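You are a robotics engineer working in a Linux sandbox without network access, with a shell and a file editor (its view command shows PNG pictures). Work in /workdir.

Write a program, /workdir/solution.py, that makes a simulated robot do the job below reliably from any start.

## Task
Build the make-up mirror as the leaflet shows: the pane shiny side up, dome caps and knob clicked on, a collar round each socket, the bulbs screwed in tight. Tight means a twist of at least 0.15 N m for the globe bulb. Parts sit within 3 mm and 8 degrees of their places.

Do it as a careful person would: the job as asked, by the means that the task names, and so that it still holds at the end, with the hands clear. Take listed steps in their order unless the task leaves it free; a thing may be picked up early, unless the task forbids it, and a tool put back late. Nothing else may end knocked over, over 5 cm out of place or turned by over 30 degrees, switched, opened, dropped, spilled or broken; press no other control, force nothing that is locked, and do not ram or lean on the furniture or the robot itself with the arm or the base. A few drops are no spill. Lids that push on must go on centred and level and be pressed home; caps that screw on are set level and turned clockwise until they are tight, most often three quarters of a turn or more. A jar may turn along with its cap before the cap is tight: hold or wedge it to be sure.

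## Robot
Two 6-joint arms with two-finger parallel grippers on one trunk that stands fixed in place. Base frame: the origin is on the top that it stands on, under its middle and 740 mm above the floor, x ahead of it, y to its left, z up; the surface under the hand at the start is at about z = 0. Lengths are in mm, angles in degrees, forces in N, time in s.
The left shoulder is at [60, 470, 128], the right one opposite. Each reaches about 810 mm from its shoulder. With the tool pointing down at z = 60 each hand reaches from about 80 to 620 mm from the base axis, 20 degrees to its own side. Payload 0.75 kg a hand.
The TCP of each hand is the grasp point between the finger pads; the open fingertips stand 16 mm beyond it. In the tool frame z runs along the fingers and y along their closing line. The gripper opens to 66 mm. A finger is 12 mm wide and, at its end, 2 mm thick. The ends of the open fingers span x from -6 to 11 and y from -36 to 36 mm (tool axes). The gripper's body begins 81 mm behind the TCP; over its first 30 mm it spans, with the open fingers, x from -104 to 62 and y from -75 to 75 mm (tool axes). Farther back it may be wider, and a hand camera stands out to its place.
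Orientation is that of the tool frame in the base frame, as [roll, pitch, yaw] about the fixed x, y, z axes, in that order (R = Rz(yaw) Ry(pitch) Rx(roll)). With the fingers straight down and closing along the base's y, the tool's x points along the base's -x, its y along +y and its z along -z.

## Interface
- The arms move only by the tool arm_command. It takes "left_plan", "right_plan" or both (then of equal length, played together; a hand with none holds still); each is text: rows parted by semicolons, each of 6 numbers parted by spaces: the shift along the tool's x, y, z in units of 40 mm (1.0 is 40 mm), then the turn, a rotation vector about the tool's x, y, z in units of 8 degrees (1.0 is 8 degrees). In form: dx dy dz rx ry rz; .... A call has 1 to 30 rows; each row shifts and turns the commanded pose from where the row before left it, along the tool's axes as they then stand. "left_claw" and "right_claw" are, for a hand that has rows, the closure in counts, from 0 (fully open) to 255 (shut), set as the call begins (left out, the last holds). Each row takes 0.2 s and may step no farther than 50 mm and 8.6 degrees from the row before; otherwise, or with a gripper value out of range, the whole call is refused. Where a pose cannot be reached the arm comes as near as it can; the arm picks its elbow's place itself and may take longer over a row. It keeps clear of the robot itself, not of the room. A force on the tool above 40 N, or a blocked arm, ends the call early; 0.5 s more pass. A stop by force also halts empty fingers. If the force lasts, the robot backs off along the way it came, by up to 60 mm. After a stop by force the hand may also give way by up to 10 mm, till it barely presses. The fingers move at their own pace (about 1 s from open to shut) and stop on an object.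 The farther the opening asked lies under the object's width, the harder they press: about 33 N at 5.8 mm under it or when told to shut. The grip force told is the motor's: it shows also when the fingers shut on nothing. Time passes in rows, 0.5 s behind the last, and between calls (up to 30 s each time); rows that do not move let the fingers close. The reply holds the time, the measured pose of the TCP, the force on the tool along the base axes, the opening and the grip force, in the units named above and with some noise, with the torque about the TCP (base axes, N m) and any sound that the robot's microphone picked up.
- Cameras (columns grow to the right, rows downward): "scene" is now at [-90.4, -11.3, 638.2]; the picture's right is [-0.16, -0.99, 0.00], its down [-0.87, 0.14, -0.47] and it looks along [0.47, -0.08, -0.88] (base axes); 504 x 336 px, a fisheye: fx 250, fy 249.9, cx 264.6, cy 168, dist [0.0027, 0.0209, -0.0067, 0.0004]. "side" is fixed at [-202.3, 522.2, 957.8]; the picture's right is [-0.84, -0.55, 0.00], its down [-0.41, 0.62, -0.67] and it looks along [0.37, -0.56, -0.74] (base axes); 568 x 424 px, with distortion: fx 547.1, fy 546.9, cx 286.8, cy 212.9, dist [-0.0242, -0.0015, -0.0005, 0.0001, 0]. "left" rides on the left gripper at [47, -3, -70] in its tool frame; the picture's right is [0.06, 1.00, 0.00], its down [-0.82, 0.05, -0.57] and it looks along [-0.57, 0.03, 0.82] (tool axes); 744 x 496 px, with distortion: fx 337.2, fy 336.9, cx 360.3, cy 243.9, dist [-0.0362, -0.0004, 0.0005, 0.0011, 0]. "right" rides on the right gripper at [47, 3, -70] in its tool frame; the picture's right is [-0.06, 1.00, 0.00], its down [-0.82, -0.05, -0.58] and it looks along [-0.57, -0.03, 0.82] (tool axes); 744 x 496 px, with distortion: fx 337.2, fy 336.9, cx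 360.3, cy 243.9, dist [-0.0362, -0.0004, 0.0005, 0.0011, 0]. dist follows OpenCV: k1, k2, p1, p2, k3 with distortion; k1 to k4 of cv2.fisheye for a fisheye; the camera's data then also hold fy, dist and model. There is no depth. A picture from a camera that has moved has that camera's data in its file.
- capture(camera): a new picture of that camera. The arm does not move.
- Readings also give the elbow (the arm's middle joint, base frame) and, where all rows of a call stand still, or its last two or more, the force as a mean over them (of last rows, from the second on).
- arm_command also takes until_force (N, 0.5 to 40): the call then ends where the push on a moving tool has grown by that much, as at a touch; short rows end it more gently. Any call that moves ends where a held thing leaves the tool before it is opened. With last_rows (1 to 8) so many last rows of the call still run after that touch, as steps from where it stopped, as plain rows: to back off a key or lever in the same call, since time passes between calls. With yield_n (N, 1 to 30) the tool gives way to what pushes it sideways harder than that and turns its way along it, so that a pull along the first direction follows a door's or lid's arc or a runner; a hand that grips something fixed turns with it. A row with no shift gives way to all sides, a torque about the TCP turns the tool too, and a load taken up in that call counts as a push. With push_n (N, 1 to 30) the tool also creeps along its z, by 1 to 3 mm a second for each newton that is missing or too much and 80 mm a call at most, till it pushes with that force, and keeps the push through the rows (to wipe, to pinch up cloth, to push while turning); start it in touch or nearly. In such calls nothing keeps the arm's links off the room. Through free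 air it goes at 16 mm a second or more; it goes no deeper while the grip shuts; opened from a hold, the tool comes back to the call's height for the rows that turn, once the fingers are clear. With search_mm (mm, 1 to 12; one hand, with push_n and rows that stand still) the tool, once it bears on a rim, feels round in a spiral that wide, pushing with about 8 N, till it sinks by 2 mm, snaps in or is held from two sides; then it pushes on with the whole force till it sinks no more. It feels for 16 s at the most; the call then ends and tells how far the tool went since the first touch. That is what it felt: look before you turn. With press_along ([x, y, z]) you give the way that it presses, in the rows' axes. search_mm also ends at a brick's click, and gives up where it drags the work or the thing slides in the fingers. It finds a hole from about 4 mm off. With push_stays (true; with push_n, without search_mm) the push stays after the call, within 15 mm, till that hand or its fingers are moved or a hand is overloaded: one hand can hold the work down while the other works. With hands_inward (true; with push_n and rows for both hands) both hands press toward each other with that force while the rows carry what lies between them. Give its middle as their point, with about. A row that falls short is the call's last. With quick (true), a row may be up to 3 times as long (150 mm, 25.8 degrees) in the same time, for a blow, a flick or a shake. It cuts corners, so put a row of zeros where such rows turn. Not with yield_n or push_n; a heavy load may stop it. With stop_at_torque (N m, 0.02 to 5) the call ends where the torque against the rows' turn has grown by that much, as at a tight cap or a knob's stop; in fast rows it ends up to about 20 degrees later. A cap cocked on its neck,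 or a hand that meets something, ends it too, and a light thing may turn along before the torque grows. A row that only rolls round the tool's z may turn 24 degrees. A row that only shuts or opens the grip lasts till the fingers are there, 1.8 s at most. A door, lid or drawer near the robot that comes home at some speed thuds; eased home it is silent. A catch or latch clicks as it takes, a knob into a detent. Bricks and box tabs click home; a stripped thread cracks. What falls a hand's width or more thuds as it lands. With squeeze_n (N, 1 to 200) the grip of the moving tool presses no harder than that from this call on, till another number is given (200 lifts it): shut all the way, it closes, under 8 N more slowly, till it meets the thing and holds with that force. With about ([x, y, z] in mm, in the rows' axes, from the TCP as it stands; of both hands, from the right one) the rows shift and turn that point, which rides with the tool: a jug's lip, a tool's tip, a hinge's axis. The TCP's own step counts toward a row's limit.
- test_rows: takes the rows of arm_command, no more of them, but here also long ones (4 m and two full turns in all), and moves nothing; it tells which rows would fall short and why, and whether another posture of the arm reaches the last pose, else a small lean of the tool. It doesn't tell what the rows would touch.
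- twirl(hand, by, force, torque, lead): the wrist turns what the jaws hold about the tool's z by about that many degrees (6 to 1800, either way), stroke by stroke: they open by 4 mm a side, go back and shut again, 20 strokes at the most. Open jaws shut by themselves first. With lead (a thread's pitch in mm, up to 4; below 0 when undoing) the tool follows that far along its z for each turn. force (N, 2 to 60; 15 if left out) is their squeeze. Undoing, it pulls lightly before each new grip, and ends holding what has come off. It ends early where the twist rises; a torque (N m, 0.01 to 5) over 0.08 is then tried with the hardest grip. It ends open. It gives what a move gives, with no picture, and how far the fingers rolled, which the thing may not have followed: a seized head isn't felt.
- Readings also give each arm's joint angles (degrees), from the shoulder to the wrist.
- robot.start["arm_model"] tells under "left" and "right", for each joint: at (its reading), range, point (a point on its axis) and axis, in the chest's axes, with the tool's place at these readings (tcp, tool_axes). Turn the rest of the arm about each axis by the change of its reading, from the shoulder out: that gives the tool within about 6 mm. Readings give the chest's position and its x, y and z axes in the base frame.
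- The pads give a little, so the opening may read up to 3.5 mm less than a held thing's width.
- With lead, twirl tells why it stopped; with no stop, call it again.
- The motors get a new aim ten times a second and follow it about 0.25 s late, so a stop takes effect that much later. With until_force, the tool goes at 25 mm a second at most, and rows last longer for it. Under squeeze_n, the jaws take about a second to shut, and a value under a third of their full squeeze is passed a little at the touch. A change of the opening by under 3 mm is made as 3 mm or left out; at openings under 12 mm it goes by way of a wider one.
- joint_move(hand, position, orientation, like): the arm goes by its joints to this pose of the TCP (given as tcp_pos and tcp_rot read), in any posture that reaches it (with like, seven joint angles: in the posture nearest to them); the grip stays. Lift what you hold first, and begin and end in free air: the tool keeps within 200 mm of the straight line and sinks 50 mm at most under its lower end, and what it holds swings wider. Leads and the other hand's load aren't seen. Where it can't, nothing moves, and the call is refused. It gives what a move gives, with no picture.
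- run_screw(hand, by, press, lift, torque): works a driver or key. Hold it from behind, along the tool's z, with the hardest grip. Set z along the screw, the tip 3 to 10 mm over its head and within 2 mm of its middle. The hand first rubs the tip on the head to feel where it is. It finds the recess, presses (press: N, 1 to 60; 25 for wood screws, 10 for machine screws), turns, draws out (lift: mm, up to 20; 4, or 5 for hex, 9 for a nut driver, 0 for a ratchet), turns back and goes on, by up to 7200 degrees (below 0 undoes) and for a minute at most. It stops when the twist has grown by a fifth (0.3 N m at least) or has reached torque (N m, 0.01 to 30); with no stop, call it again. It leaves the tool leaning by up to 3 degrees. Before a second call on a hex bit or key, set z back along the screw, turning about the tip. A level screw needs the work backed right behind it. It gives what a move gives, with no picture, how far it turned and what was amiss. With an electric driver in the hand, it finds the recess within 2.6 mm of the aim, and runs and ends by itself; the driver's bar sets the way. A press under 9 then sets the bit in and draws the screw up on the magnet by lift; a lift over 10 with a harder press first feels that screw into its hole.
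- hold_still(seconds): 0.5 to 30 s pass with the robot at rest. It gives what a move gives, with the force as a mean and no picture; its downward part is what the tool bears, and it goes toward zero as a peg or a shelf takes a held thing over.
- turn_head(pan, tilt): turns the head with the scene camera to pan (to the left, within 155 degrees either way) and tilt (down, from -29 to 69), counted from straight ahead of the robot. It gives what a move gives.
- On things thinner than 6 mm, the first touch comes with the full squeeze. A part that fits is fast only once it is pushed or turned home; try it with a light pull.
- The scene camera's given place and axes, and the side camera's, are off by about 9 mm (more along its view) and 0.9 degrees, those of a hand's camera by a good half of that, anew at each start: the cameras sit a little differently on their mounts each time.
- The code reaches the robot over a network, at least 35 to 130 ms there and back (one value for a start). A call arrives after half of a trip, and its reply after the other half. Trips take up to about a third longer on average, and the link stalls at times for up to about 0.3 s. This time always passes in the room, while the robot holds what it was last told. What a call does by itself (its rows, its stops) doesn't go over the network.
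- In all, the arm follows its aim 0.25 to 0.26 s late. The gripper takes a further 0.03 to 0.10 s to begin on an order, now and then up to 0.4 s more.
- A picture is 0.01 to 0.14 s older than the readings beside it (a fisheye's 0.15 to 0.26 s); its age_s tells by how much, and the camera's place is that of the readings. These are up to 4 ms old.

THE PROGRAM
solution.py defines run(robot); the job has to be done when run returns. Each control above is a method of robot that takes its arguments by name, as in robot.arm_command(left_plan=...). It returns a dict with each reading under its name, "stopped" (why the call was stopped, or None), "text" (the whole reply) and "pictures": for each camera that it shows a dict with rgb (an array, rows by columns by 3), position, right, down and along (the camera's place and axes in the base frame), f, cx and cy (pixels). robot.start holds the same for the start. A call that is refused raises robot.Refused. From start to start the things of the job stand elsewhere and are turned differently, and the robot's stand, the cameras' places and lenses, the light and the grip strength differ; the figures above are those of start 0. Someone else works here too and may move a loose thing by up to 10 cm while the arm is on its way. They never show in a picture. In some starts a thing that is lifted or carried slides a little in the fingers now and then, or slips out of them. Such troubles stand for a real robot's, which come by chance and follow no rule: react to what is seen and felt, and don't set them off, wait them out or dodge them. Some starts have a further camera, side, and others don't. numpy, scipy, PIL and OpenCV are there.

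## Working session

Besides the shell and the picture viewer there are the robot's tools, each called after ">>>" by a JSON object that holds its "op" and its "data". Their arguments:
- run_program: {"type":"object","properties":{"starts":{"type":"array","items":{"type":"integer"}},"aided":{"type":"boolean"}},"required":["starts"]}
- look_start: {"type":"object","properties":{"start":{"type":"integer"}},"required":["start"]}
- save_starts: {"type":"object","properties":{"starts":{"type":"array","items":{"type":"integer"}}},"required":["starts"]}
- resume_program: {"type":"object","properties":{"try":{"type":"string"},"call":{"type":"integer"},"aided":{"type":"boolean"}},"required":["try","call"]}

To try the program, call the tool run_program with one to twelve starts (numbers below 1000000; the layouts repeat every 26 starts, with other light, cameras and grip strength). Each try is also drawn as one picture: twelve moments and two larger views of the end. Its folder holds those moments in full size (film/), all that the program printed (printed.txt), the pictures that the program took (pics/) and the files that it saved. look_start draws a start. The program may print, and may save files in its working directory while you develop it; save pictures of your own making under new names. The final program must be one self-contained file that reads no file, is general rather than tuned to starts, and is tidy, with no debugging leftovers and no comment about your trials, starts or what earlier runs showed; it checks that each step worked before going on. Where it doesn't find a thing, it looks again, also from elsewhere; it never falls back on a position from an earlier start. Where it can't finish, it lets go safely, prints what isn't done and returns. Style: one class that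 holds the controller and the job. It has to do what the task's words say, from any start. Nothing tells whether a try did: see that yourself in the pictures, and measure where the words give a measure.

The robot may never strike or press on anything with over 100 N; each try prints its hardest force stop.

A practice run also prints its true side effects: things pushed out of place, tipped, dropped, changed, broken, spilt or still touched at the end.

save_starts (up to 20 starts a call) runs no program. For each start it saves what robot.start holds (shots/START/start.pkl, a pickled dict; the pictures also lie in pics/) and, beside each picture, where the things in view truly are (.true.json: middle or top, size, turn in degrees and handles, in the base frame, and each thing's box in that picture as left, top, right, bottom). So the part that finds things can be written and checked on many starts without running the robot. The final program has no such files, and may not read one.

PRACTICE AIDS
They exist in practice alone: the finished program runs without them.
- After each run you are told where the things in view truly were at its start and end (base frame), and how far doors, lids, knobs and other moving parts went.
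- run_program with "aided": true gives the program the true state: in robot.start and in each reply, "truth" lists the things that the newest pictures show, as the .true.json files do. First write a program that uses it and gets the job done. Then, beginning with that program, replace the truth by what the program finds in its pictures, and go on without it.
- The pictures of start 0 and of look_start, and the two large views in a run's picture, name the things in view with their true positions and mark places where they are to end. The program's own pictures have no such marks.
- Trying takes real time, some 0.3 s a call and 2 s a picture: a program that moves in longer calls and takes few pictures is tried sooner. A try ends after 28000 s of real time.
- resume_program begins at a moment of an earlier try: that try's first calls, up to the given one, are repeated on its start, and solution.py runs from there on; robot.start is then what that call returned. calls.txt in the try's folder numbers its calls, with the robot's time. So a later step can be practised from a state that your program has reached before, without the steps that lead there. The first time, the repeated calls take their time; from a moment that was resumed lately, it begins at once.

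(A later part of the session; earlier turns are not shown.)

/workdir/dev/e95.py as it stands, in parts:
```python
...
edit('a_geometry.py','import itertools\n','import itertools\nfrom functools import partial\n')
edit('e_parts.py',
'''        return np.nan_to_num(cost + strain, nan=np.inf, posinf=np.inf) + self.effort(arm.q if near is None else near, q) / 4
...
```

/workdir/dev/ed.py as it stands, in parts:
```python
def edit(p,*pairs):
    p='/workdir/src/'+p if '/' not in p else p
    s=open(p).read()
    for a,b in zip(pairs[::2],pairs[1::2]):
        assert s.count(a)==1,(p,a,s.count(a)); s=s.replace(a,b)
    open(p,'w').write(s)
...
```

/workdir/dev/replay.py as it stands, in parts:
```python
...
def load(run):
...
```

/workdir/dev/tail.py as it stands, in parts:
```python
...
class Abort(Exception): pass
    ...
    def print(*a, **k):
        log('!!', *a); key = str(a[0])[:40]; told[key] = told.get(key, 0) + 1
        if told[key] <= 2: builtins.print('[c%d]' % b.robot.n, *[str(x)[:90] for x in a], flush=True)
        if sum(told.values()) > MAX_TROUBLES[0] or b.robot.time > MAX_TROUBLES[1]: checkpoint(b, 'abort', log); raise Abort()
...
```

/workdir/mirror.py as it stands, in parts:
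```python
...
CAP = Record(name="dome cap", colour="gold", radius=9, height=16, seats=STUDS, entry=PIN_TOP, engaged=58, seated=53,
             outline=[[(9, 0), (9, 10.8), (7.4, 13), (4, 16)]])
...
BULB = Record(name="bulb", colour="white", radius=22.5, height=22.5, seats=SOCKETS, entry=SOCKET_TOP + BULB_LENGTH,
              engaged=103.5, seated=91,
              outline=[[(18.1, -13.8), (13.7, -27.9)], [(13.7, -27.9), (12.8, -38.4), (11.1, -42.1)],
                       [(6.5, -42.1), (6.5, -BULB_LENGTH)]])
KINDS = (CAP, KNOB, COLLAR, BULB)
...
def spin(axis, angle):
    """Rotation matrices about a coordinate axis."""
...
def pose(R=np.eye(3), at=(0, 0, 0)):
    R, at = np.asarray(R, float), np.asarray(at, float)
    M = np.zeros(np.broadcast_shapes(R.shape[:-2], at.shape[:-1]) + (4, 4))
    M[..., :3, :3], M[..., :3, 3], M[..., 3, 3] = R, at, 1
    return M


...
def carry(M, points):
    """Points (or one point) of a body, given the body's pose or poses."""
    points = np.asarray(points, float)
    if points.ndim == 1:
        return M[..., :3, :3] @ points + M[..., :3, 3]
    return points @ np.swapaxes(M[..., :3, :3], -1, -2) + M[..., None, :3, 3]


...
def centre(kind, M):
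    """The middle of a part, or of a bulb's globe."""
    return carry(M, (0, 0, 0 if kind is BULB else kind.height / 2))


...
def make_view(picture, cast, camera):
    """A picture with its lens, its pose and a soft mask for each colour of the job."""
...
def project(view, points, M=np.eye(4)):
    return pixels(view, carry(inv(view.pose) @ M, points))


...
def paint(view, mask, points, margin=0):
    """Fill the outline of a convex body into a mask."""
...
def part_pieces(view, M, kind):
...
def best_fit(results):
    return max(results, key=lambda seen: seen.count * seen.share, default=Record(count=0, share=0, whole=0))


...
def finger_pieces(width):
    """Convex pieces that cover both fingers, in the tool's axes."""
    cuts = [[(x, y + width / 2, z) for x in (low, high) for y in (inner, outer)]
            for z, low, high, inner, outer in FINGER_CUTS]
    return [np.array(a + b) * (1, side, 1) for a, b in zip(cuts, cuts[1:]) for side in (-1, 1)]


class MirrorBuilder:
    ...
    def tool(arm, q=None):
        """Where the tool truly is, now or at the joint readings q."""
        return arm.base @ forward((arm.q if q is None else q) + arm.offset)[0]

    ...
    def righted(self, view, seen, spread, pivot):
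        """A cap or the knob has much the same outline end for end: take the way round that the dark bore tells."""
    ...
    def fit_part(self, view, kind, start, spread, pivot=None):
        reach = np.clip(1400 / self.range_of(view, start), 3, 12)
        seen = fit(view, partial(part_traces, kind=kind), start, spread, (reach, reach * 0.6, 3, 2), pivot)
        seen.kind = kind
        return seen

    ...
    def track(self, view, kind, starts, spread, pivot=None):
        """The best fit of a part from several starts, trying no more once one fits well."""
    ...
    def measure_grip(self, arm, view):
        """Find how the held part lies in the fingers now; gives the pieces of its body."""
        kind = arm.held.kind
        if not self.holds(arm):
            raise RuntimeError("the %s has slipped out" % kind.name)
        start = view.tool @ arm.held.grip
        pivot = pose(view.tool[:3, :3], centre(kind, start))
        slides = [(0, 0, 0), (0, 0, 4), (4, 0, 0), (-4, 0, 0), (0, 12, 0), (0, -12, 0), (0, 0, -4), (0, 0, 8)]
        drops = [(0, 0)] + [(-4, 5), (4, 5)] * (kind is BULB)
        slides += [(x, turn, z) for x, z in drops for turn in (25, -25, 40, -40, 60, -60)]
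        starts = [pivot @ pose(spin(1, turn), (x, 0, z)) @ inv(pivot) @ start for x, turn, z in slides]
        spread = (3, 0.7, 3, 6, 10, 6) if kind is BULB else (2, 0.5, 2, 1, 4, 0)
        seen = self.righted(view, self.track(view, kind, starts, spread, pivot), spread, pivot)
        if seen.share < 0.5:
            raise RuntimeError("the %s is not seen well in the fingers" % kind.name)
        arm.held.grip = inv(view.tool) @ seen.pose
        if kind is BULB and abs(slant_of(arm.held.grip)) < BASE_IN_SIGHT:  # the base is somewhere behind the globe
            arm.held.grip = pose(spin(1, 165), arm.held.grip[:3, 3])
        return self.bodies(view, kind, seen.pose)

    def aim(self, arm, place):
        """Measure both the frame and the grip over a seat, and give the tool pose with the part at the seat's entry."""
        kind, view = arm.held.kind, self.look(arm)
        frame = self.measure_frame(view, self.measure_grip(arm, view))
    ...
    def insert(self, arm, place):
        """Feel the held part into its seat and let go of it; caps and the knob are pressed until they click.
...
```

```bash
cd /workdir; cat src/b_vision.py; cat dev/d49.py
```

```text
# ---- Pictures ----

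def ramp(value, start, end):
    return np.clip((value - start) / (end - start), 0, 1)


def colours(picture):
    """The smoothed picture, its brightness, and how red and how yellow it is."""
    image = cv2.GaussianBlur(picture["rgb"].astype(np.float32), (0, 0), 0.7) + 6
    r, g, b = cv2.split(image)
    return image, (r + g + b) / 3, np.log(r / g), np.log(g / b)


def colour_cast(picture):
    """How far a camera's colours are off, judged by the green table."""
    _, light, red, yellow = colours(picture)
    lit = light > 80
    table = lit & (red < np.percentile(red[lit], 8) + 0.04)
    return float(np.median(red[table])) + 0.145, float(np.median(yellow[table])) - 0.16


def camera_pose(picture):
    u, _, v = np.linalg.svd(np.array([picture["right"], picture["down"], picture["along"]]).T)
    return pose(u @ v, picture["position"])


def make_view(picture, cast, camera):
    """A picture with its lens, its pose and a soft mask for each colour of the job."""
    image, light, red, yellow = colours(picture)
    red, yellow = red - cast[0], yellow - cast[1]
    lit = ramp(light, 50, 70)
    green, pink = ramp(red, -0.04, -0.12), ramp(red, 0.09, 0.15) * ramp(yellow, 0.24, 0.16) * lit
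    known = (green * lit * (yellow < 0.26) + pink)[::4, ::4] > 0.8
    light = light / (np.median((light / (1 + 0.55 * pink))[::4, ::4][known]) if known.sum() > 200 else 140)
    plain = (1 - green - pink) * ramp(red, 0.24, 0.14) * ramp(yellow, 0.6, 0.4)
    masks = dict(green=green, pink=pink, plain=plain, gold=ramp(yellow, 0.4, 0.8) * ramp(red, -0.1, 0.05),
                 wood=ramp(yellow, 0.2, 0.3) * ramp(yellow, 0.8, 0.6) * ramp(red, 0.08, 0.18),
                 white=plain * ramp(light, 0.65, 1.05), bright=np.minimum(light, 2),
                 dark=np.maximum(ramp(light, 0.55, 0.3), ramp(light, 0.85, 0.55) * plain))
    return Record(image=image, masks=masks, pose=camera, hidden=np.zeros(light.shape, np.uint8),
                  focal=np.array([picture["f"], picture["fy"]]), centre=np.array([picture["cx"], picture["cy"]]),
                  lens=np.array(picture["dist"], float), fisheye=picture["model"] == "fisheye")


def pixels(view, points):
    """Where points in the camera's axes are seen."""
    k = view.lens
    if view.fisheye:
        radius = norm(points[..., :2], axis=-1) + 1e-9
        angle = np.arctan2(radius, points[..., 2])
        bent = angle * np.polyval([k[3], k[2], k[1], k[0], 1], angle ** 2)
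        return points[..., :2] * (bent / radius)[..., None] * view.focal + view.centre
    xy = points[..., :2] / np.maximum(points[..., 2:], 1)
    x, y = xy[..., 0], xy[..., 1]
    r2 = np.minimum(x * x + y * y, 4)
    gain = 1 + r2 * (k[0] + r2 * (k[1] + r2 * k[4])) + np.clip(2 * k[2] * y + 2 * k[3] * x, -0.1, 0.1)
    return (xy * gain[..., None] + r2[..., None] * (k[3], k[2])) * view.focal + view.centre


def project(view, points, M=np.eye(4)):
    return pixels(view, carry(inv(view.pose) @ M, points))


def sight(view, pixel):
    """The direction in which a hand camera sees a pixel."""
    K = np.array([[view.focal[0], 0, view.centre[0]], [0, view.focal[1], view.centre[1]], [0, 0, 1]])
    xy = cv2.undistortPoints(np.array([[pixel]], float), K, view.lens).ravel()
    return view.pose[:3, :3] @ unit(np.r_[xy, 1])


def sample(image, at, outside=None):
    at = np.clip(at, -9999, 9999).astype(np.float32)
    border = dict(borderMode=cv2.BORDER_REPLICATE) if outside is None else dict(borderValue=outside)
    return cv2.remap(image, at[..., 0], at[..., 1], cv2.INTER_LINEAR, **border)


def paint(view, mask, points, margin=0):
    """Fill the outline of a convex body into a mask."""
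    seen = carry(inv(view.pose), points)
    seen = seen[seen[:, 2] > 5]
    if len(seen) > 2:
        hull = cv2.convexHull(np.clip(pixels(view, seen), -9999, 9999).round().astype(np.int32))
        cv2.fillConvexPoly(mask, hull, 1)
        if margin:
            cv2.polylines(mask, [hull], True, 1, 2 * margin)


def in_view(view, at):
    return sample(view.hidden, at[None], 1)[0] == 0


def search_from_above(view, image, height, half, yaws, rim=16):
    """The pose of the level rectangle that stands out best in a signed image, and its score (2 at best)."""
    x, y = np.meshgrid(np.arange(-100, 800, 4.), np.arange(-800, 800, 4.), indexing="ij")
    grid = np.stack([x, y, np.full_like(x, height)], -1)
    seen = carry(inv(view.pose), grid)
    above = sample(image * (view.hidden == 0), pixels(view, seen), 0) * (seen[..., 2] > 20)
    reach = np.arange(-(int(norm(half) + rim) // 4 + 2), int(norm(half) + rim) // 4 + 3) * 4.
    offsets = np.stack(np.meshgrid(reach, reach, indexing="ij"), -1)
    best = (-np.inf, None)
    for yaw in yaws:
        beyond = (abs(offsets @ spin(2, yaw)[:2, :2]) - half).max(-1)
        inside, band, around = beyond < 0, (beyond < 0) & (beyond > -rim), (beyond > 0) & (beyond < rim)
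        template = (inside / inside.sum() + band / band.sum()) / 2 - around / around.sum()
        score = cv2.filter2D(above, -1, template.astype(np.float32), borderType=cv2.BORDER_CONSTANT)
        spot = np.unravel_index(score.argmax(), score.shape)
        if score[spot] > best[0]:
            best = (score[spot], pose(spin(2, yaw), grid[spot] * (1, 1, 0)))
    return best[1], best[0]


def search_frame(view, start, spread):
    """The pose near `start` at which the frame's pink board and gold border cover the picture best.

    spread: how far it may be off along and about the camera's axes.
    """
    rim = np.array([(s, t)[::order] for s in (-1, 1) for t in np.linspace(-1, 1, 9) for order in (1, -1)])
    inside, border, outside = (np.c_[rim * (BOARD_HALF + out), np.full(len(rim), BORDER_TOP)] for out in (-9, 5, 24))
    dice, mean, spread = np.random.default_rng(0), np.zeros(6), np.array(spread, float)
    for blur in 9, 6, 4, 3, 2, 2:
        pink, gold = (cv2.GaussianBlur((2 * view.masks[colour] - 1) * (view.hidden == 0), (0, 0), blur)
                      for colour in ("pink", "gold"))
        steps = mean + spread * dice.standard_normal((600, 6))
        poses = view.pose @ np.array([twist(step) for step in steps]) @ inv(view.pose) @ start
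        score = sum(sample(image, project(view, points, poses), 0).sum(1)
                    for image, points in ((pink, inside), (gold, border), (-pink, outside)))
        best = steps[np.argsort(-score)[:30]]
        mean, spread = best.mean(0), 1.2 * best.std(0)
    return poses[score.argmax()]


# ---- Outlines. A trace is (points of a body, points a little along the edge, points off the body, colour). ----

def line_trace(start, end, outward, colour, count=30):
    start, end = np.asarray(start, float), np.asarray(end, float)
    points = start + (np.arange(count)[:, None] + 0.5) / count * (end - start)
    return points, points + 0.1 * unit(end - start), points + 0.1 * np.asarray(outward), colour


def ring_trace(radius, centre, outward, colour, count=24):
    points = ring(radius, centre, count)
    spoke = 0.1 * unit(points - centre)
    return points, points + np.cross((0, 0, 1), spoke), points + outward * spoke, colour


def some(trace, chosen):
    return trace[0][chosen], trace[1][chosen], trace[2][chosen], trace[3]


def hull_traces(view, M, pieces, shades):
    """The silhouette of a body that is made of convex pieces."""
    seen = [project(view, piece, M) for piece in pieces]
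    hulls = [cv2.convexHull(at.astype(np.float32), returnPoints=False)[:, 0] for at in seen]
    traces = []
    for i, (piece, colour) in enumerate(zip(pieces, shades)):
        loop = np.r_[hulls[i], hulls[i][0]]
        length = np.r_[0, np.cumsum(norm(np.diff(seen[i][loop], axis=0), axis=1))] + 1e-9
        stops = np.linspace(0, length[-1], int(np.clip(length[-1] / 2.5, 16, 64)), endpoint=False)
        points, ahead, behind = (np.stack([np.interp((stops + d) % length[-1], length, c) for c in piece[loop].T], 1)
                                 for d in (0, 0.7, -0.7))
        at, free = project(view, points, M), np.ones(len(points), bool)
        for j in set(range(len(pieces))) - {i}:
            corners = seen[j][hulls[j]]
            normal = unit(np.roll(corners, -1, 0) - corners) @ [[0, -1], [1, 0]]
            free &= (at @ normal.T - (corners * normal).sum(1)).max(1) > 0.3
        away = points + 0.1 * unit(points - piece.mean(0))
        traces.append(some((points, points + ahead - behind, away, colour), free))
    return traces


def part_pieces(view, M, kind):
    pieces = [np.vstack([ring(radius, (0, 0, z)) for radius, z in piece]) for piece in kind.outline]
    if kind is BULB:
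        eye = carry(inv(M), view.pose[:3, 3])
        share = min(kind.radius / norm(eye), 0.9)
        facing = spin(2, bearing(eye)) @ spin(1, np.degrees(np.arccos(unit(eye)[2])))
        pieces.insert(0, kind.radius * ring(np.sqrt(1 - share ** 2), (0, 0, share), 48) @ facing.T)
    return pieces


def part_traces(view, M, kind):
    pieces = part_pieces(view, M, kind)
    traces = hull_traces(view, M, pieces, ["white"] * 3 + [None] if kind is BULB else [kind.colour])
    if kind is COLLAR and len(traces[0][0]) > 40:
        eye = carry(inv(M), view.pose[:3, 3])
        near, far = (kind.height, 0) if eye[2] > 0 else (0, kind.height)
        mouth, end = (ring_trace(COLLAR_BORE, np.array([0, 0, z]), -1, "gold", 32) for z in (near, far))
        through = norm((end[0] + (eye - end[0]) * (near - far) / (eye[2] - far))[:, :2], axis=1) < COLLAR_BORE - 1
        traces += [mouth, some(end, through)]
    return traces


def body_traces(view, M, kind=BULB):
    """The silhouette of a bulb's globe or of another part's body."""
    return hull_traces(view, M, part_pieces(view, M, kind)[:1], [kind.colour])


def rack_traces(view, M):
    holes = [ring_trace(7.5, np.r_[hole, RACK_TOP], -1, None, 8) for hole in RACK_HOLES]
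    return hull_traces(view, M, [box(RACK_HALF, 0, RACK_TOP)], ["wood"]) + holes


def rest_traces(view, M):
    """The pane's rest, whose pose is that of its top."""
    return hull_traces(view, M, [box(half, 0, top) + (x, 0, -REST_TOP) for x, half, top in REST_PIECES], ["wood"] * 3)


def leaflet_face(across, heights):
    return np.array([(z * LEAFLET_LEAN, y * LEAFLET_HALF_WIDTH, z) for y in across for z in heights])


def leaflet_traces(view, M):
    """The foot of the leaflet and the lower part of its sides."""
    sides = [line_trace(*leaflet_face([side], [10, 130]), (0, side, 0), "plain", 15) for side in (-1, 1)]
    return sides + [line_trace(*leaflet_face([-1, 1], [0]), (-1, 0, 0), "plain", 40)]


def frame_traces(view, M, bare=True):
    """The frame's gold border and sockets, and the standoffs while no pane hides them."""
    eye, traces = carry(inv(M), view.pose[:3, 3]), []
    for axis, side, (outward, extra) in itertools.product((0, 1), (-1, 1), ((-1, 0), (1, BORDER_WIDTH))):
        across, along = side * np.eye(3)[axis], np.eye(3)[1 - axis] * BOARD_HALF[1 - axis]
        middle = across * (BOARD_HALF[axis] + extra) + (0, 0, BORDER_TOP)
        if (eye - middle) @ across * outward < 0:
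            traces.append(line_trace(middle - along, middle + along, across * outward, "gold", 40))
    for socket in SOCKETS:
        top = np.r_[socket, SOCKET_TOP]
        rim = ring_trace(11, top, 1, "white")
        far = ((rim[0] - top) * (eye - rim[0])).sum(1) < 0
        traces += [ring_trace(7.3, top, -1, "bright"), some(rim, far)]
    for stud in STUDS if bare else []:
        standoff = np.vstack([ring(8, np.r_[stud, z]) for z in (BOARD_TOP, STANDOFF_TOP)])
        traces += hull_traces(view, M, [standoff], ["gold"])
    return traces


def pane_traces(view, M):
    """The outline of the pane and of its holes."""
    eye = carry(inv(M), view.pose[:3, 3])
    traces = [ring_trace(4.5, np.r_[hole, PANE_THICKNESS], -1, None, 12) for hole in HOLES]
    for axis, side in itertools.product((0, 1), (-1, 1)):
        across, along = side * np.eye(3)[axis], np.eye(3)[1 - axis] * PANE_HALF[1 - axis]
        middle = across * PANE_HALF[axis] + (0, 0, PANE_THICKNESS * (eye @ across < PANE_HALF[axis]))
        traces.append(line_trace(middle - along, middle + along, across, "plain"))
    return traces


def find_edges(view, at, normal, colour, reach):
    """Along each normal, the nearest clear edge, by preference one where the colour ends; also whether there is one."""
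    steps = np.arange(-reach - 2, reach + 2.01, 0.5)
    line = at[:, None] + normal[:, None] * steps[:, None]
    seen = sample(view.image, line)
    change = norm(seen[:, 5:-3] - seen[:, 3:-5], axis=2)
    steps, score = steps[4:-4], change * (sample(view.hidden, line[:, 4:-4], 1) == 0)
    if colour:
        mask = sample(view.masks[colour], line)
        score = score * np.clip(0.25 + mask[:, :-8] - mask[:, 8:], 0, 1)
    score = score * np.exp(-0.6 * (steps / reach) ** 2)
    row, best = np.arange(len(at)), np.clip(score.argmax(1), 2, len(steps) - 3)
    best = best + np.argmax([change[row, best + d] for d in (-1, 0, 1)], 0) - 1
    before, peak, after = (change[row, best + d] for d in (-1, 0, 1))
    offset = steps[best] + np.clip((before - after) / np.minimum(before - 2 * peak + after, -1e-6), -2, 2) / 4
    return at + normal * offset[:, None], (score.max(1) > 1.5) & (peak >= before) & (peak >= after)


def fit(view, traces_of, start, spread, reaches, pivot=None):
    """Move a body from `start` until its outline lies on the picture's edges.

    spread: how far it may be off along and about the axes of `pivot` (the base's, at the body, if not given).
    Gives the pose, how many outline points agree and are visible, and the share that agree of those and of all.
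    """
    pivot = pose(at=start[:3, 3]) if pivot is None else pivot
    spread, back, x = np.asarray(spread, float), inv(pivot) @ start, np.zeros(6)
    for reach in reaches:
        M, matches, total, visible = pivot @ twist(x * spread) @ back, [], 0, 0
        for points, ahead, away, colour in traces_of(view, M):
            if not len(points):
                continue
            at = project(view, points, M)
            free = in_view(view, at) & (carry(inv(view.pose) @ M, points)[:, 2] > 30)
            total, visible = total + len(at), visible + free.sum()
            if free.any():
                normal = unit(project(view, ahead, M) - at) @ [[0, -1], [1, 0]]
                normal *= np.sign((normal * (project(view, away, M) - at)).sum(1))[:, None]
                found, clear = find_edges(view, at[free], normal[free], colour, reach)
                matches.append((points[free][clear], found[clear], normal[free][clear]))
        if sum(len(match[0]) for match in matches) < 6:
            return Record(pose=start, count=0, visible=visible, share=0, whole=0)
        points, found, normal = (np.concatenate(column) for column in zip(*matches))

        def misfit(y):
            return ((project(view, points, pivot @ twist(y * spread) @ back) - found) * normal).sum(1)

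        x = solve(misfit, x, 3, reach / 4)
        count = (abs(misfit(x)) < np.maximum(0.9, 110 / norm(carry(inv(view.pose) @ M, points), axis=1))).sum()
    M = pivot @ twist(x * spread) @ back
    return Record(pose=M, count=count, visible=visible, share=count / visible, whole=count / total)


def best_fit(results):
    return max(results, key=lambda seen: seen.count * seen.share, default=Record(count=0, share=0, whole=0))


def overlap(view, M, kind, image):
    """The sum of a signed image over a part's silhouette."""
    hulls = [cv2.convexHull(np.clip(project(view, piece, M), -999, 1999).round().astype(np.int32))
             for piece in part_pieces(view, M, kind)]
    corners = np.vstack(hulls)[:, 0]
    low = np.clip(corners.min(0), 0, np.array(image.shape[::-1]) - 1)
    patch = image[low[1]:max(corners[:, 1].max(), low[1]) + 1, low[0]:max(corners[:, 0].max(), low[0]) + 1]
    mask = np.zeros(patch.shape, np.uint8)
    for hull in hulls:
        cv2.fillConvexPoly(mask, (hull - low).astype(np.int32), 1)
    return float((patch * mask).sum())


def finger_corners(brightest):
    """The pixels of FINGER_CORNERS, from the brightest that each pixel was in several pictures."""
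    large = cv2.resize(brightest, None, fx=3, fy=3, interpolation=cv2.INTER_LINEAR)
    gap = np.median(large[450:900, 960:1260])
    outlines = cv2.findContours((large < (gap + 46) / 2).astype(np.uint8), cv2.RETR_EXTERNAL, cv2.CHAIN_APPROX_NONE)[0]
    fingers = sorted(sorted(outlines, key=cv2.contourArea)[-2:], key=lambda outline: outline[:, 0, 0].mean())
    corners = []
    for outline, inward in zip(fingers, (1, -1)):
        edge = (outline[:, 0] - 1) / 3
        first, second = edge[(edge @ (inward, -1)).argmax()], edge[(edge @ (inward, 0.08)).argmax()]
        a, b, tip = norm(edge - first, axis=1), norm(edge - second, axis=1), norm(first - second)
        outer, inner = (a > 7) & (a < 40) & (b > tip), (b > 4) & (b < 40) & (a > tip)
        lines = []
        for near in outer, (a > 3) & (b > 3) & (a + b < tip + 2), inner:
            if near.sum() < 5:
                return None
            dx, dy, x, y = cv2.fitLine(edge[near].astype(np.float32), cv2.DIST_HUBER, 0, 0.01, 0.01).ravel()
            lines.append((dy, -dx, dx * y - dy * x))
        corners += [point[:2] / point[2] for point in (np.cross(lines[0], lines[1]), np.cross(lines[1], lines[2]))]
    return np.array(corners) if len(corners) == 4 else None


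def finger_pieces(width):
    """Convex pieces that cover both fingers, in the tool's axes."""
    cuts = [[(x, y + width / 2, z) for x in (low, high) for y in (inner, outer)]
            for z, low, high, inner, outer in FINGER_CUTS]
    return [np.array(a + b) * (1, side, 1) for a, b in zip(cuts, cuts[1:]) for side in (-1, 1)]


from h import *
import ck,time
m=ck.m
def hook(old,box):
    f=old.MirrorBuilder.measure_grip
    def g(s,arm,view):
        before=arm.held.grip.copy(); k=arm.held.kind
        b=object.__new__(m.MirrorBuilder); vars(b).update(vars(s))
        a=m.Record(**vars(arm)); a.held=m.Record(kind=next(x for x in m.KINDS if x.name==k.name),grip=before)
        t=time.time()
        try: b.measure_grip(a,view); new=a.held.grip
        except RuntimeError as e: new=None
        t=time.time()-t
        try: r=f(s,arm,view)
        except RuntimeError:
            print(run,view.n,k.name,'old failed; new',None if new is None else (new[:3,3],new[:3,2]),file=sys.__stdout__); raise
        box.count=getattr(box,'count',0)+1
        if new is None or norm((new-arm.held.grip)[:3,3])>.3 or norm((new-arm.held.grip)[:3,2])>.015:
            print(run,view.n,k.name,arm.held.grip[:3,3],arm.held.grip[:3,2],'->',None if new is None else (new[:3,3],new[:3,2]),round(t,1),file=sys.__stdout__)
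        return r
    old.MirrorBuilder.measure_grip=g
for run in sys.argv[1:]:
    box=play(run,hook=hook); print(run,box.count,flush=True)
```

```bash
cd /workdir/dev; cat > d51.py <<'EOF'
import sys,pickle,numpy as np,cv2
sys.path.insert(0,'/workdir')
import mirror as m
from mirror import *
np.set_printoptions(precision=1,suppress=True)
D=pickle.load(open('../tmp/g1.pkl','rb'))+pickle.load(open('../tmp/g2.pkl','rb'))
print(len(D)); print({k:(type(v).__name__) for k,v in D[0].items()})
import collections
print(collections.Counter((d['kind'],d['first']) for d in D))
for d in D:
    if d['kind']=='bulb' or d['after'] is None: continue
    a=np.degrees(np.arccos(np.clip(d['before'][:3,2]@d['after'][:3,2],-1,1)))
    if a>8: print(d['run'],d['n'],d['kind'],d['first'],round(a),d['before'][:3,3],d['after'][:3,3],d['before'][:3,2],d['after'][:3,2])
EOF
OMP_NUM_THREADS=1 python d51.py
```

```text
541
{'run': 'str', 'n': 'int', 'file': 'str', 'kind': 'str', 'before': 'ndarray', 'after': 'ndarray', 'tool': 'ndarray', 'pose': 'ndarray', 'width': 'float', 'cast': 'tuple', 'pic': 'dict', 'first': 'bool'}
Counter({('bulb', True): 202, ('collar', True): 177, ('dome cap', True): 105, ('knob', True): 28, ('dome cap', False): 18, ('bulb', False): 7, ('collar', False): 3, ('knob', False): 1})
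033_start116 111 dome cap True 62 [ 4.5  0.  19.7] [-0.7  0.1 15.7] [-0. -0. -1.] [ 0.9 -0.  -0.5]
033_start112 141 dome cap True 9 [ 2.6 -0.  19.7] [ 3.2  0.2 20.5] [ 0.1  0.  -1. ] [-0.  0. -1.]
033_start115 155 dome cap True 21 [ 0.5  0.  19.9] [ 0.1  0.4 23.7] [ 0.3 -0.  -1. ] [-0.1  0.  -1. ]
033_start115 171 dome cap True 12 [ 0.9 -0.  20.1] [-1.1  0.3 18.5] [ 0.3  0.  -1. ] [ 0.5  0.  -0.9]
033_start117 189 knob True 9 [8. 0. 5.] [6.7 0.1 6.2] [-0.6 -0.   0.8] [-0.5 -0.   0.9]
033_start117 192 knob False 11 [6.7 0.1 6.2] [7.5 0.  5.8] [-0.5 -0.   0.9] [-0.7 -0.   0.7]
032_start101 162 dome cap True 25 [ 0.7 -0.  20.3] [-2.7  0.2 16.2] [ 0.3  0.  -1. ] [ 0.7  0.  -0.8]
034_start130 183 dome cap True 20 [-1.5  0.  18.8] [-0.1 -0.6 22.4] [ 0.6 -0.  -0.8] [ 0.3  0.  -0.9]
034_start127 128 dome cap True 10 [ 4.6  0.  19.4] [ 5.   0.  19.5] [ 0. -0. -1.] [-0.2  0.  -1. ]
034_start127 130 dome cap False 11 [ 5.   0.  19.5] [ 4.7  0.1 18.2] [-0.2  0.  -1. ] [ 0.  0. -1.]
034_start129 174 dome cap True 13 [-2. -0. 19.] [-3.9 -0.  23.4] [ 0.6  0.  -0.8] [ 0.5 -0.  -0.9]
034_start129 176 dome cap False 13 [-3.9 -0.  23.4] [-5.8  0.1 21.8] [ 0.5 -0.  -0.9] [ 0.7 -0.  -0.8]
034_start132 145 dome cap True 9 [ 0.6 -0.  20.3] [ 0.4  0.3 21.4] [ 0.3  0.  -1. ] [ 0.1 -0.  -1. ]
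```

```bash
cd /workdir/dev; cat > d52.py <<'EOF'
import sys,pickle,numpy as np,cv2
sys.path.insert(0,'/workdir')
import mirror as m
from mirror import *
np.set_printoptions(precision=1,suppress=True)
D=pickle.load(open('../tmp/g1.pkl','rb'))+pickle.load(open('../tmp/g2.pkl','rb'))
b=object.__new__(MirrorBuilder)
def view_of(d):
    v=make_view(dict(d['pic'],rgb=cv2.imread(d['file'])[...,::-1]),d['cast'],d['pose']); v.tool=d['tool']
    for piece in finger_pieces(d['width']): paint(v,v.hidden,carry(v.tool,piece),2)
    return v
tiles=[]
for d in D:
    if d['kind']!='dome cap' or d['after'] is None or not d['first']: continue
    a=np.degrees(np.arccos(np.clip(d['before'][:3,2]@d['after'][:3,2],-1,1)))
    if a<11: continue
    view=view_of(d); kind=CAP
    start=view.tool@d['before']; pivot=pose(view.tool[:3,:3],centre(kind,start))
    slides=[(0,0,0),(0,0,4),(4,0,0),(-4,0,0),(0,12,0),(0,-12,0),(0,0,-4),(0,0,8)]+[(0,t,0) for t in (25,-25,40,-40,60,-60)]
    print(d['run'],d['n'],round(a),d['before'][:3,3],d['before'][:3,2],'w',d['width'])
    res=[]
    for x,turn,z in slides:
        s=b.fit_part(view,kind,pivot@pose(spin(1,turn),(x,0,z))@inv(pivot)@start,(2,.5,2,1,4,0),pivot)
        g=inv(view.tool)@s.pose
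        print('   ',(x,turn,z),s.count,s.visible,round(s.share,2),g[:3,3],round(np.degrees(np.arccos(np.clip(d['before'][:3,2]@g[:3,2],-1,1)))))
    img=cv2.imread(d['file']); c=project(view,centre(kind,start)[None])[0].astype(int)
    x0,y0=c[0]-70,c[1]-70
    t=cv2.resize(img[y0:y0+140,x0:x0+140],None,fx=3,fy=3,interpolation=cv2.INTER_CUBIC); t0=t.copy()
    for G,col in ((d['before'],(0,255,0)),(d['after'],(0,0,255))):
        M=view.tool@G
        h=cv2.convexHull(((project(view,part_pieces(view,M,kind)[0],M)-(x0,y0)+.5)*3).astype(np.int32))
        cv2.polylines(t,[h],True,col,1)
    tiles.append(np.vstack([t0,t]))
cv2.imwrite('../tmp/a.png',np.hstack(tiles))
EOF
OMP_NUM_THREADS=1 python d52.py
```

```text
033_start116 111 62 [ 4.5  0.  19.7] [-0. -0. -1.] w 16.8
    (0, 0, 0) 27 38 0.71 [ 4.3  0.1 18.5] 0
    (0, 0, 4) 27 38 0.71 [ 4.2  0.1 19. ] 1
    (4, 0, 0) 13 48 0.27 [ 7.3 -0.  24. ] 6
    (-4, 0, 0) 26 37 0.7 [ 4.3  0.1 18.8] 2
    (0, 12, 0) 29 38 0.76 [ 4.8  0.1 19.3] 10
    (0, -12, 0) 26 38 0.68 [ 4.6  0.1 17. ] 8
    (0, 0, -4) 29 37 0.78 [ 4.5  0.1 17.9] 2
    (0, 0, 8) 21 43 0.49 [ 1.2  0.2 26.2] 2
    (0, 25, 0) 25 37 0.68 [ 5.8 -0.  19.2] 21
    (0, -25, 0) 18 37 0.49 [ 3.  -0.  18.3] 26
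    (0, 40, 0) 22 38 0.58 [ 8.9 -0.1 16.8] 38
    (0, -40, 0) 28 39 0.72 [ 1.3 -0.1 14.3] 46
    (0, 60, 0) 14 39 0.36 [12.1 -0.1 12.5] 52
    (0, -60, 0) 32 38 0.84 [-0.7  0.1 15.7] 62
033_start115 155 21 [ 0.5  0.  19.9] [ 0.3 -0.  -1. ] w 16.8
    (0, 0, 0) 28 42 0.67 [ 0.   0.7 18. ] 4
    (0, 0, 4) 17 43 0.4 [ 0.4 -0.9 23.2] 1
    (4, 0, 0) 16 42 0.38 [ 3.8 -0.9 20.4] 0
    (-4, 0, 0) 24 42 0.57 [-0.7  0.9 20. ] 0
    (0, 12, 0) 23 45 0.51 [-0.3  1.1 20.8] 8
    (0, -12, 0) 32 42 0.76 [-1.5  0.2 19.6] 11
    (0, 0, -4) 30 41 0.73 [ 0.6  0.6 16.7] 5
    (0, 0, 8) 15 44 0.34 [ 1.1 -0.6 26.4] 5
    (0, 25, 0) 34 42 0.81 [ 0.1  0.4 23.7] 21
    (0, -25, 0) 33 42 0.79 [-3.1  0.6 19.2] 21
    (0, 40, 0) 14 37 0.38 [ 7.5 -0.  15.9] 40
    (0, -40, 0) 30 45 0.67 [-5.2  0.9 20.3] 35
    (0, 60, 0) 21 37 0.57 [ 6.3  0.4 19. ] 66
    (0, -60, 0) 22 49 0.45 [-6.2  1.3 18.5] 60
033_start115 171 12 [ 0.9 -0.  20.1] [ 0.3  0.  -1. ] w 17.0
    (0, 0, 0) 24 41 0.59 [-0.1  0.6 19. ] 4
    (0, 0, 4) 13 44 0.3 [ 0.1 -0.5 25.7] 2
    (4, 0, 0) 15 44 0.34 [ 5.6  0.2 20.4] 1
    (-4, 0, 0) 28 42 0.67 [-0.3  0.6 19.4] 4
    (0, 12, 0) 26 42 0.62 [ 0.4  0.5 21.3] 7
    (0, -12, 0) 31 41 0.76 [-1.1  0.3 18.5] 12
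    (0, 0, -4) 30 41 0.73 [ 0.3  0.5 18. ] 5
    (0, 0, 8) 14 47 0.3 [-0.5 -0.3 29.2] 1
    (0, 25, 0) 31 41 0.76 [ 0.1  0.4 24.1] 21
    (0, -25, 0) 29 41 0.71 [-3.   0.5 19.2] 22
    (0, 40, 0) 25 39 0.64 [ 2.7  0.4 22.9] 42
    (0, -40, 0) 26 44 0.59 [-5.1  0.8 20.8] 34
    (0, 60, 0) 22 37 0.59 [ 6.1  0.3 19.3] 64
    (0, -60, 0) 14 49 0.29 [-6.2  1.1 19.2] 61
032_start101 162 25 [ 0.7 -0.  20.3] [ 0.3  0.  -1. ] w 16.5
    (0, 0, 0) 23 42 0.55 [-0.6  0.5 18.9] 5
    (0, 0, 4) 27 39 0.69 [ 0.3  0.2 20.6] 3
    (4, 0, 0) 7 43 0.16 [ 4.1 -0.  22.2] 1
    (-4, 0, 0) 25 40 0.62 [-1.4  0.4 20.6] 4
    (0, 12, 0) 26 40 0.65 [ 0.2  0.3 21.5] 9
    (0, -12, 0) 30 40 0.75 [-1.6  0.3 18.7] 12
    (0, 0, -4) 24 38 0.63 [ 1.4  0.2 17.5] 1
    (0, 0, 8) 14 53 0.26 [-0.7 -0.7 30.8] 4
    (0, 25, 0) 16 37 0.43 [ 6.7  0.1 15.1] 27
    (0, -25, 0) 31 39 0.79 [-2.7  0.2 16.2] 25
    (0, 40, 0) 16 37 0.43 [ 7.7 -0.  15.5] 38
    (0, -40, 0) 17 45 0.38 [-5.2  0.9 19.7] 36
    (0, 60, 0) 20 37 0.54 [ 6.8  0.6 17.6] 67
    (0, -60, 0) 18 48 0.38 [-5.7  1.1 18.7] 58
034_start130 183 20 [-1.5  0.  18.8] [ 0.6 -0.  -0.8] w 16.6
    (0, 0, 0) 27 39 0.69 [-1.5 -0.  18.5] 2
    (0, 0, 4) 28 41 0.68 [-3.2 -0.5 22.9] 2
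    (4, 0, 0) 7 38 0.18 [ 0.2  0.1 17.4] 1
    (-4, 0, 0) 8 40 0.2 [-5.8  1.1 18.4] 5
    (0, 12, 0) 30 40 0.75 [-0.8 -0.2 20.9] 11
    (0, -12, 0) 30 40 0.75 [-3.3 -0.4 19.9] 8
    (0, 0, -4) 24 37 0.65 [-0.9  0.2 16.1] 1
    (0, 0, 8) 13 43 0.3 [-3.9 -0.1 26.5] 1
    (0, 25, 0) 34 41 0.83 [-0.1 -0.6 22.4] 20
    (0, -25, 0) 23 39 0.59 [-4.3 -0.2 18.7] 24
    (0, 40, 0) 26 43 0.6 [ 0.  -0.9 24.4] 30
    (0, -40, 0) 19 37 0.51 [-4.8 -0.4 17. ] 39
    (0, 60, 0) 24 39 0.62 [ 1.9 -0.3 24.3] 61
    (0, -60, 0) 21 36 0.58 [-4.8 -0.4 14.1] 66
034_start129 174 13 [-2. -0. 19.] [ 0.6  0.  -0.8] w 16.6
    (0, 0, 0) 31 41 0.76 [-5.2 -0.  20.3] 1
    (0, 0, 4) 17 41 0.41 [-3.3 -0.3 20. ] 5
    (4, 0, 0) 10 42 0.24 [ 3.6  0.4 16.6] 4
    (-4, 0, 0) 28 42 0.67 [-5.5  0.  21.7] 1
    (0, 12, 0) 35 43 0.81 [-3.9 -0.  23.4] 13
    (0, -12, 0) 29 42 0.69 [-5.6 -0.1 18.6] 10
    (0, 0, -4) 18 40 0.45 [-3.3 -0.1 16.8] 0
    (0, 0, 8) 20 49 0.41 [ 0.8  0.  25.4] 3
    (0, 25, 0) 14 41 0.34 [-0.   0.2 21.1] 23
    (0, -25, 0) 29 46 0.63 [-8.4 -0.  24. ] 12
    (0, 40, 0) 14 36 0.39 [ 3.5 -0.4 19.4] 42
    (0, -40, 0) 9 46 0.2 [-9.   0.  22.7] 39
    (0, 60, 0) 13 39 0.33 [10.1  0.3 14.3] 61
    (0, -60, 0) 21 38 0.55 [-8.  -0.  14.8] 72
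```

View /workdir/tmp/a.png

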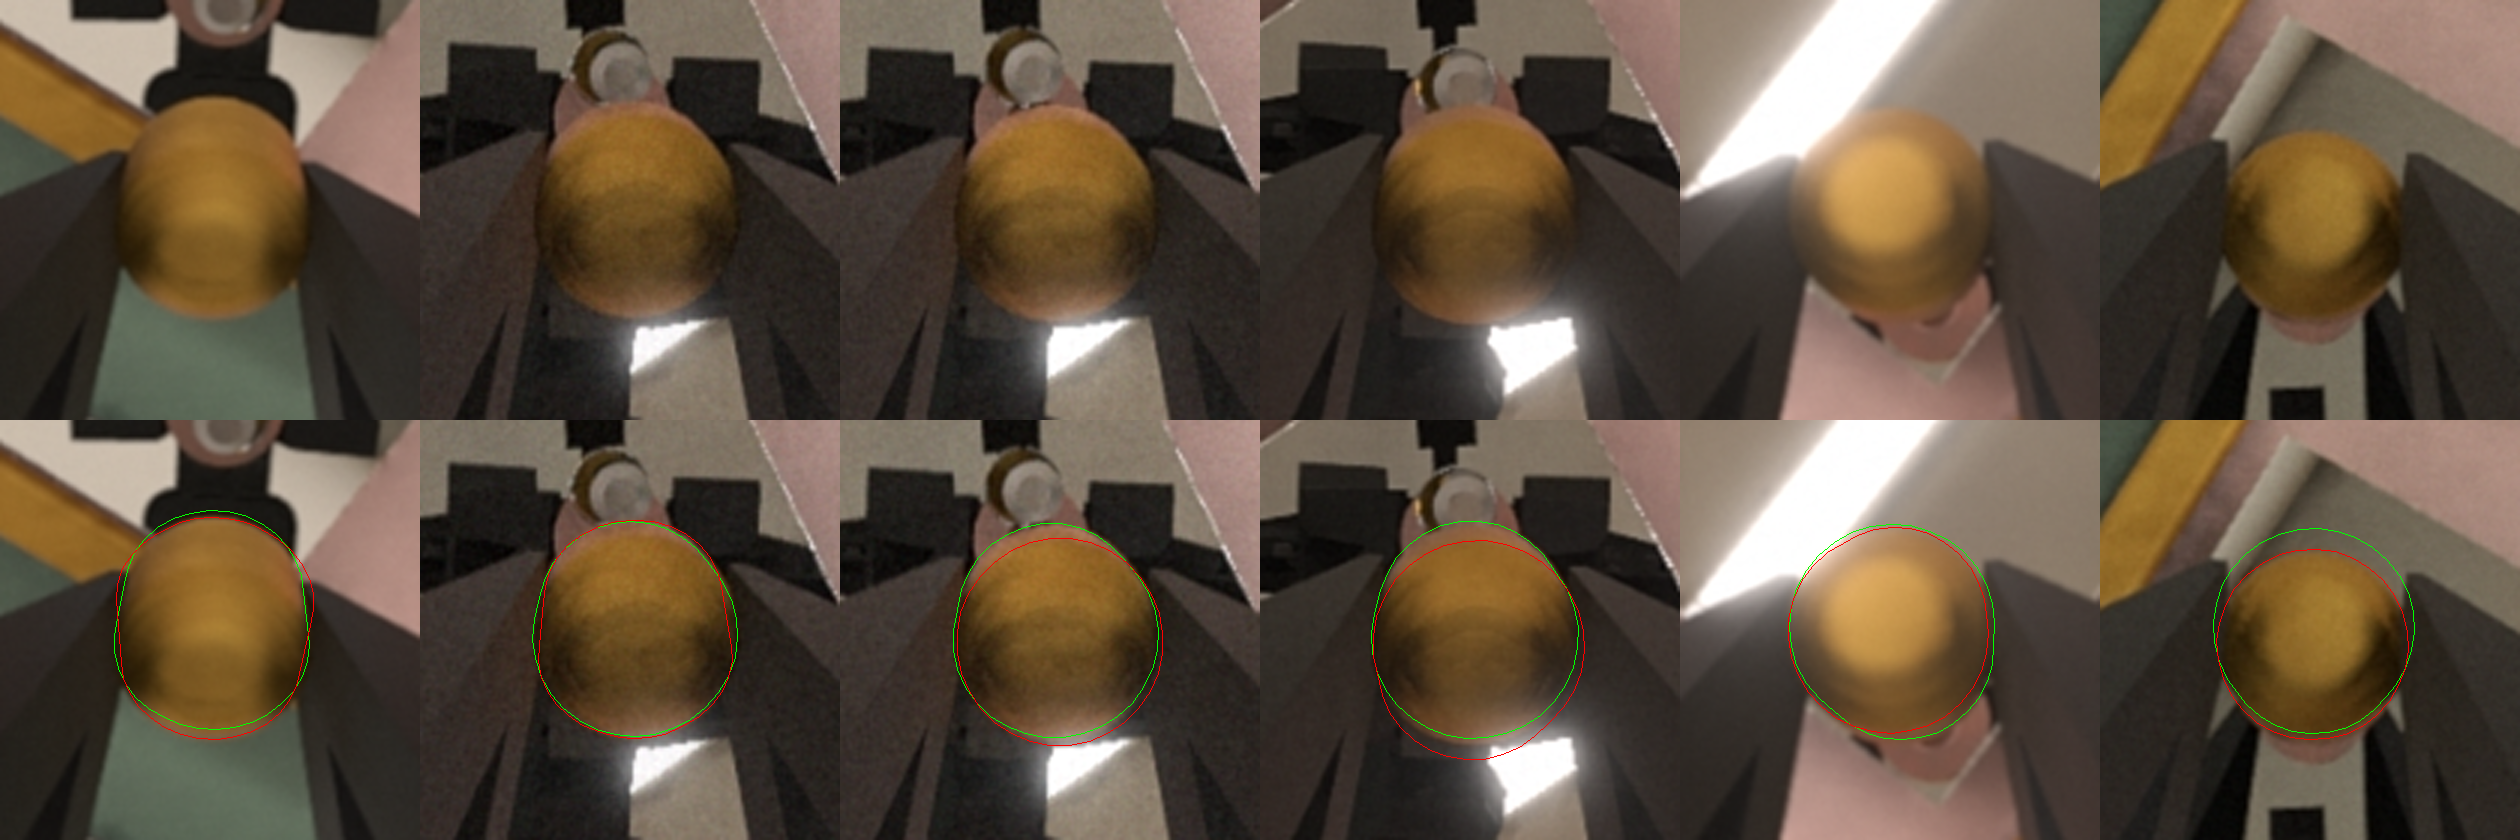

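```bash
cd /workdir/dev; cp -r ../src ../src_v6; cat > e1.py <<'EOF'
from ed import edit
edit('e_parts.py','''        slides = [(0, 0, 0), (0, 0, 4), (4, 0, 0), (-4, 0, 0), (0, 12, 0), (0, -12, 0), (0, 0, -4), (0, 0, 8)]
        drops = [(0, 0)] + [(-4, 5), (4, 5)] * (kind is BULB)
        slides += [(x, turn, z) for x, z in drops for turn in (25, -25, 40, -40, 60, -60)]
        starts = [pivot @ pose(spin(1, turn), (x, 0, z)) @ inv(pivot) @ start for x, turn, z in slides]
        spread = (3, 0.7, 3, 6, 10, 6) if kind is BULB else (2, 0.5, 2, 1, 4, 0)
        seen = self.righted(view, self.track(view, kind, starts, spread, pivot), spread, pivot)
''','''        spread = (3, 0.7, 3, 6, 10, 6) if kind is BULB else (2, 0.5, 2, 1, 4, 0)

        def fit_from(slides, turns):
            moves = [pose(spin(1, turn), (x, 0, z)) for x, z in slides for turn in turns]
            return self.track(view, kind, [pivot @ move @ inv(pivot) @ start for move in moves], spread, pivot)

        seen = fit_from([(0, 0), (0, 4), (4, 0), (-4, 0), (0, -4), (0, 8)], [0])
        if seen.share <= (0.6 if kind is CAP else 0.8):  # a cap's outline hardly shows a turn
            slides = [(0, 0)] + [(-4, 5), (4, 5)] * (kind is BULB)
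            seen = best_fit([seen, fit_from(slides, (12, -12, 25, -25, 40, -40, 60, -60))])
        seen = self.righted(view, seen, spread, pivot)
''')
EOF
python e1.py; cd ..; python build.py full; cd dev; cat > d53.py <<'EOF'
import sys,pickle,numpy as np,cv2
sys.path.insert(0,'/workdir')
import mirror as m
from mirror import *
np.set_printoptions(precision=1,suppress=True)
D=pickle.load(open('../tmp/%s.pkl'%sys.argv[1],'rb'))
b=object.__new__(MirrorBuilder)
def view_of(d):
    v=make_view(dict(d['pic'],rgb=cv2.imread(d['file'])[...,::-1]),d['cast'],d['pose']); v.tool=d['tool']
    for piece in finger_pieces(d['width']): paint(v,v.hidden,carry(v.tool,piece),2)
    return v
ang=lambda a,b:round(np.degrees(np.arccos(np.clip(a[:3,2]@b[:3,2],-1,1))))
for d in D:
    kind=next(k for k in KINDS if k.name==d['kind'])
    arm=Record(width=d['width'],held=Record(kind=kind,grip=d['before'].copy()))
    try: b.measure_grip(arm,view_of(d)); g=arm.held.grip
    except RuntimeError as e: print(d['run'],d['n'],e,d['after'] is None); continue
    if d['after'] is None: print(d['run'],d['n'],'old failed'); continue
    if ang(g,d['after'])>2 or norm((g-d['after'])[:3,3])>.7:
        print(d['run'],d['n'],d['kind'],d['first'],'before',d['before'][:3,3],'old',ang(d['before'],d['after']),d['after'][:3,3],'new',ang(d['before'],g),g[:3,3])
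EOF
export OMP_NUM_THREADS=1; python d53.py g1 > ../tmp/o1.txt & python d53.py g2 > ../tmp/o2.txt; wait; cat ../tmp/o1.txt ../tmp/o2.txt
```

```text
033_start116 111 dome cap True before [ 4.5  0.  19.7] old 62 [-0.7  0.1 15.7] new 2 [ 4.5  0.1 17.9]
033_start70 494 bulb True before [3.8 0.  7.3] old 1 [4.5 0.1 6.6] new 1 [3.9 0.1 7.3]
033_start174 769 bulb True before [1.6 0.  8.9] old 6 [ 4.1 -0.  13.3] new 9 [ 3.6  0.1 13.8]
033_start112 141 dome cap True before [ 2.6 -0.  19.7] old 9 [ 3.2  0.2 20.5] new 1 [ 3.5  0.1 18.7]
033_start115 155 dome cap True before [ 0.5  0.  19.9] old 21 [ 0.1  0.4 23.7] new 5 [ 0.6  0.6 16.7]
033_start115 171 dome cap True before [ 0.9 -0.  20.1] old 12 [-1.1  0.3 18.5] new 5 [ 0.3  0.5 18. ]
033_start117 192 knob False before [6.7 0.1 6.2] old 11 [7.5 0.  5.8] new 7 [8.1 0.1 3.2]
033_start117 630 bulb True before [3.3 0.  7.4] old 1 [4.2 0.1 7.1] new 2 [3.5 0.3 7.6]
032_start101 162 dome cap True before [ 0.7 -0.  20.3] old 25 [-2.7  0.2 16.2] new 3 [ 0.3  0.2 20.6]
034_start130 183 dome cap True before [-1.5  0.  18.8] old 20 [-0.1 -0.6 22.4] new 2 [-3.2 -0.5 22.9]
034_start121 406 bulb True before [2.6 0.  7.2] old 35 [-0.6  0.1 12.6] new 54 [-0.6  0.1 12.6]
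034_start121 408 bulb False before [-0.6  0.1 12.6] old 3 [-0.7  0.  12.7] new 19 [-0.7  0.  12.7]
034_start127 128 dome cap True before [ 4.6  0.  19.4] old 10 [ 5.   0.  19.5] new 2 [ 5.   0.  17.6]
034_start127 130 dome cap False before [ 5.   0.  19.5] old 11 [ 4.7  0.1 18.2] new 2 [ 5.   0.2 18.9]
034_start128 364 bulb True before [3.3 0.  6.9] old 4 [ 5.3 -0.4  5. ] new 0 [3.6 0.1 7. ]
034_start128 420 bulb True before [4.7 0.  4.3] old 3 [5.3 0.  3.6] new 3 [4.3 0.1 4.7]
034_start129 174 dome cap True before [-2. -0. 19.] old 13 [-3.9 -0.  23.4] new 1 [-5.2 -0.  20.3]
034_start129 176 dome cap False before [-3.9 -0.  23.4] old 13 [-5.8  0.1 21.8] new 0 [-3.4  0.1 22.1]
034_start132 145 dome cap True before [ 0.6 -0.  20.3] old 9 [ 0.4  0.3 21.4] new 2 [-1.9  0.4 22.3]
034_start133 473 bulb True before [4.7 0.  6.1] old 40 [ 0.8  0.  12.4] new 53 [ 0.8  0.  12.4]
034_start133 475 bulb False before [ 0.8  0.  12.4] old 0 [ 0.8  0.  12.7] new 13 [ 0.8  0.  12.7]
```

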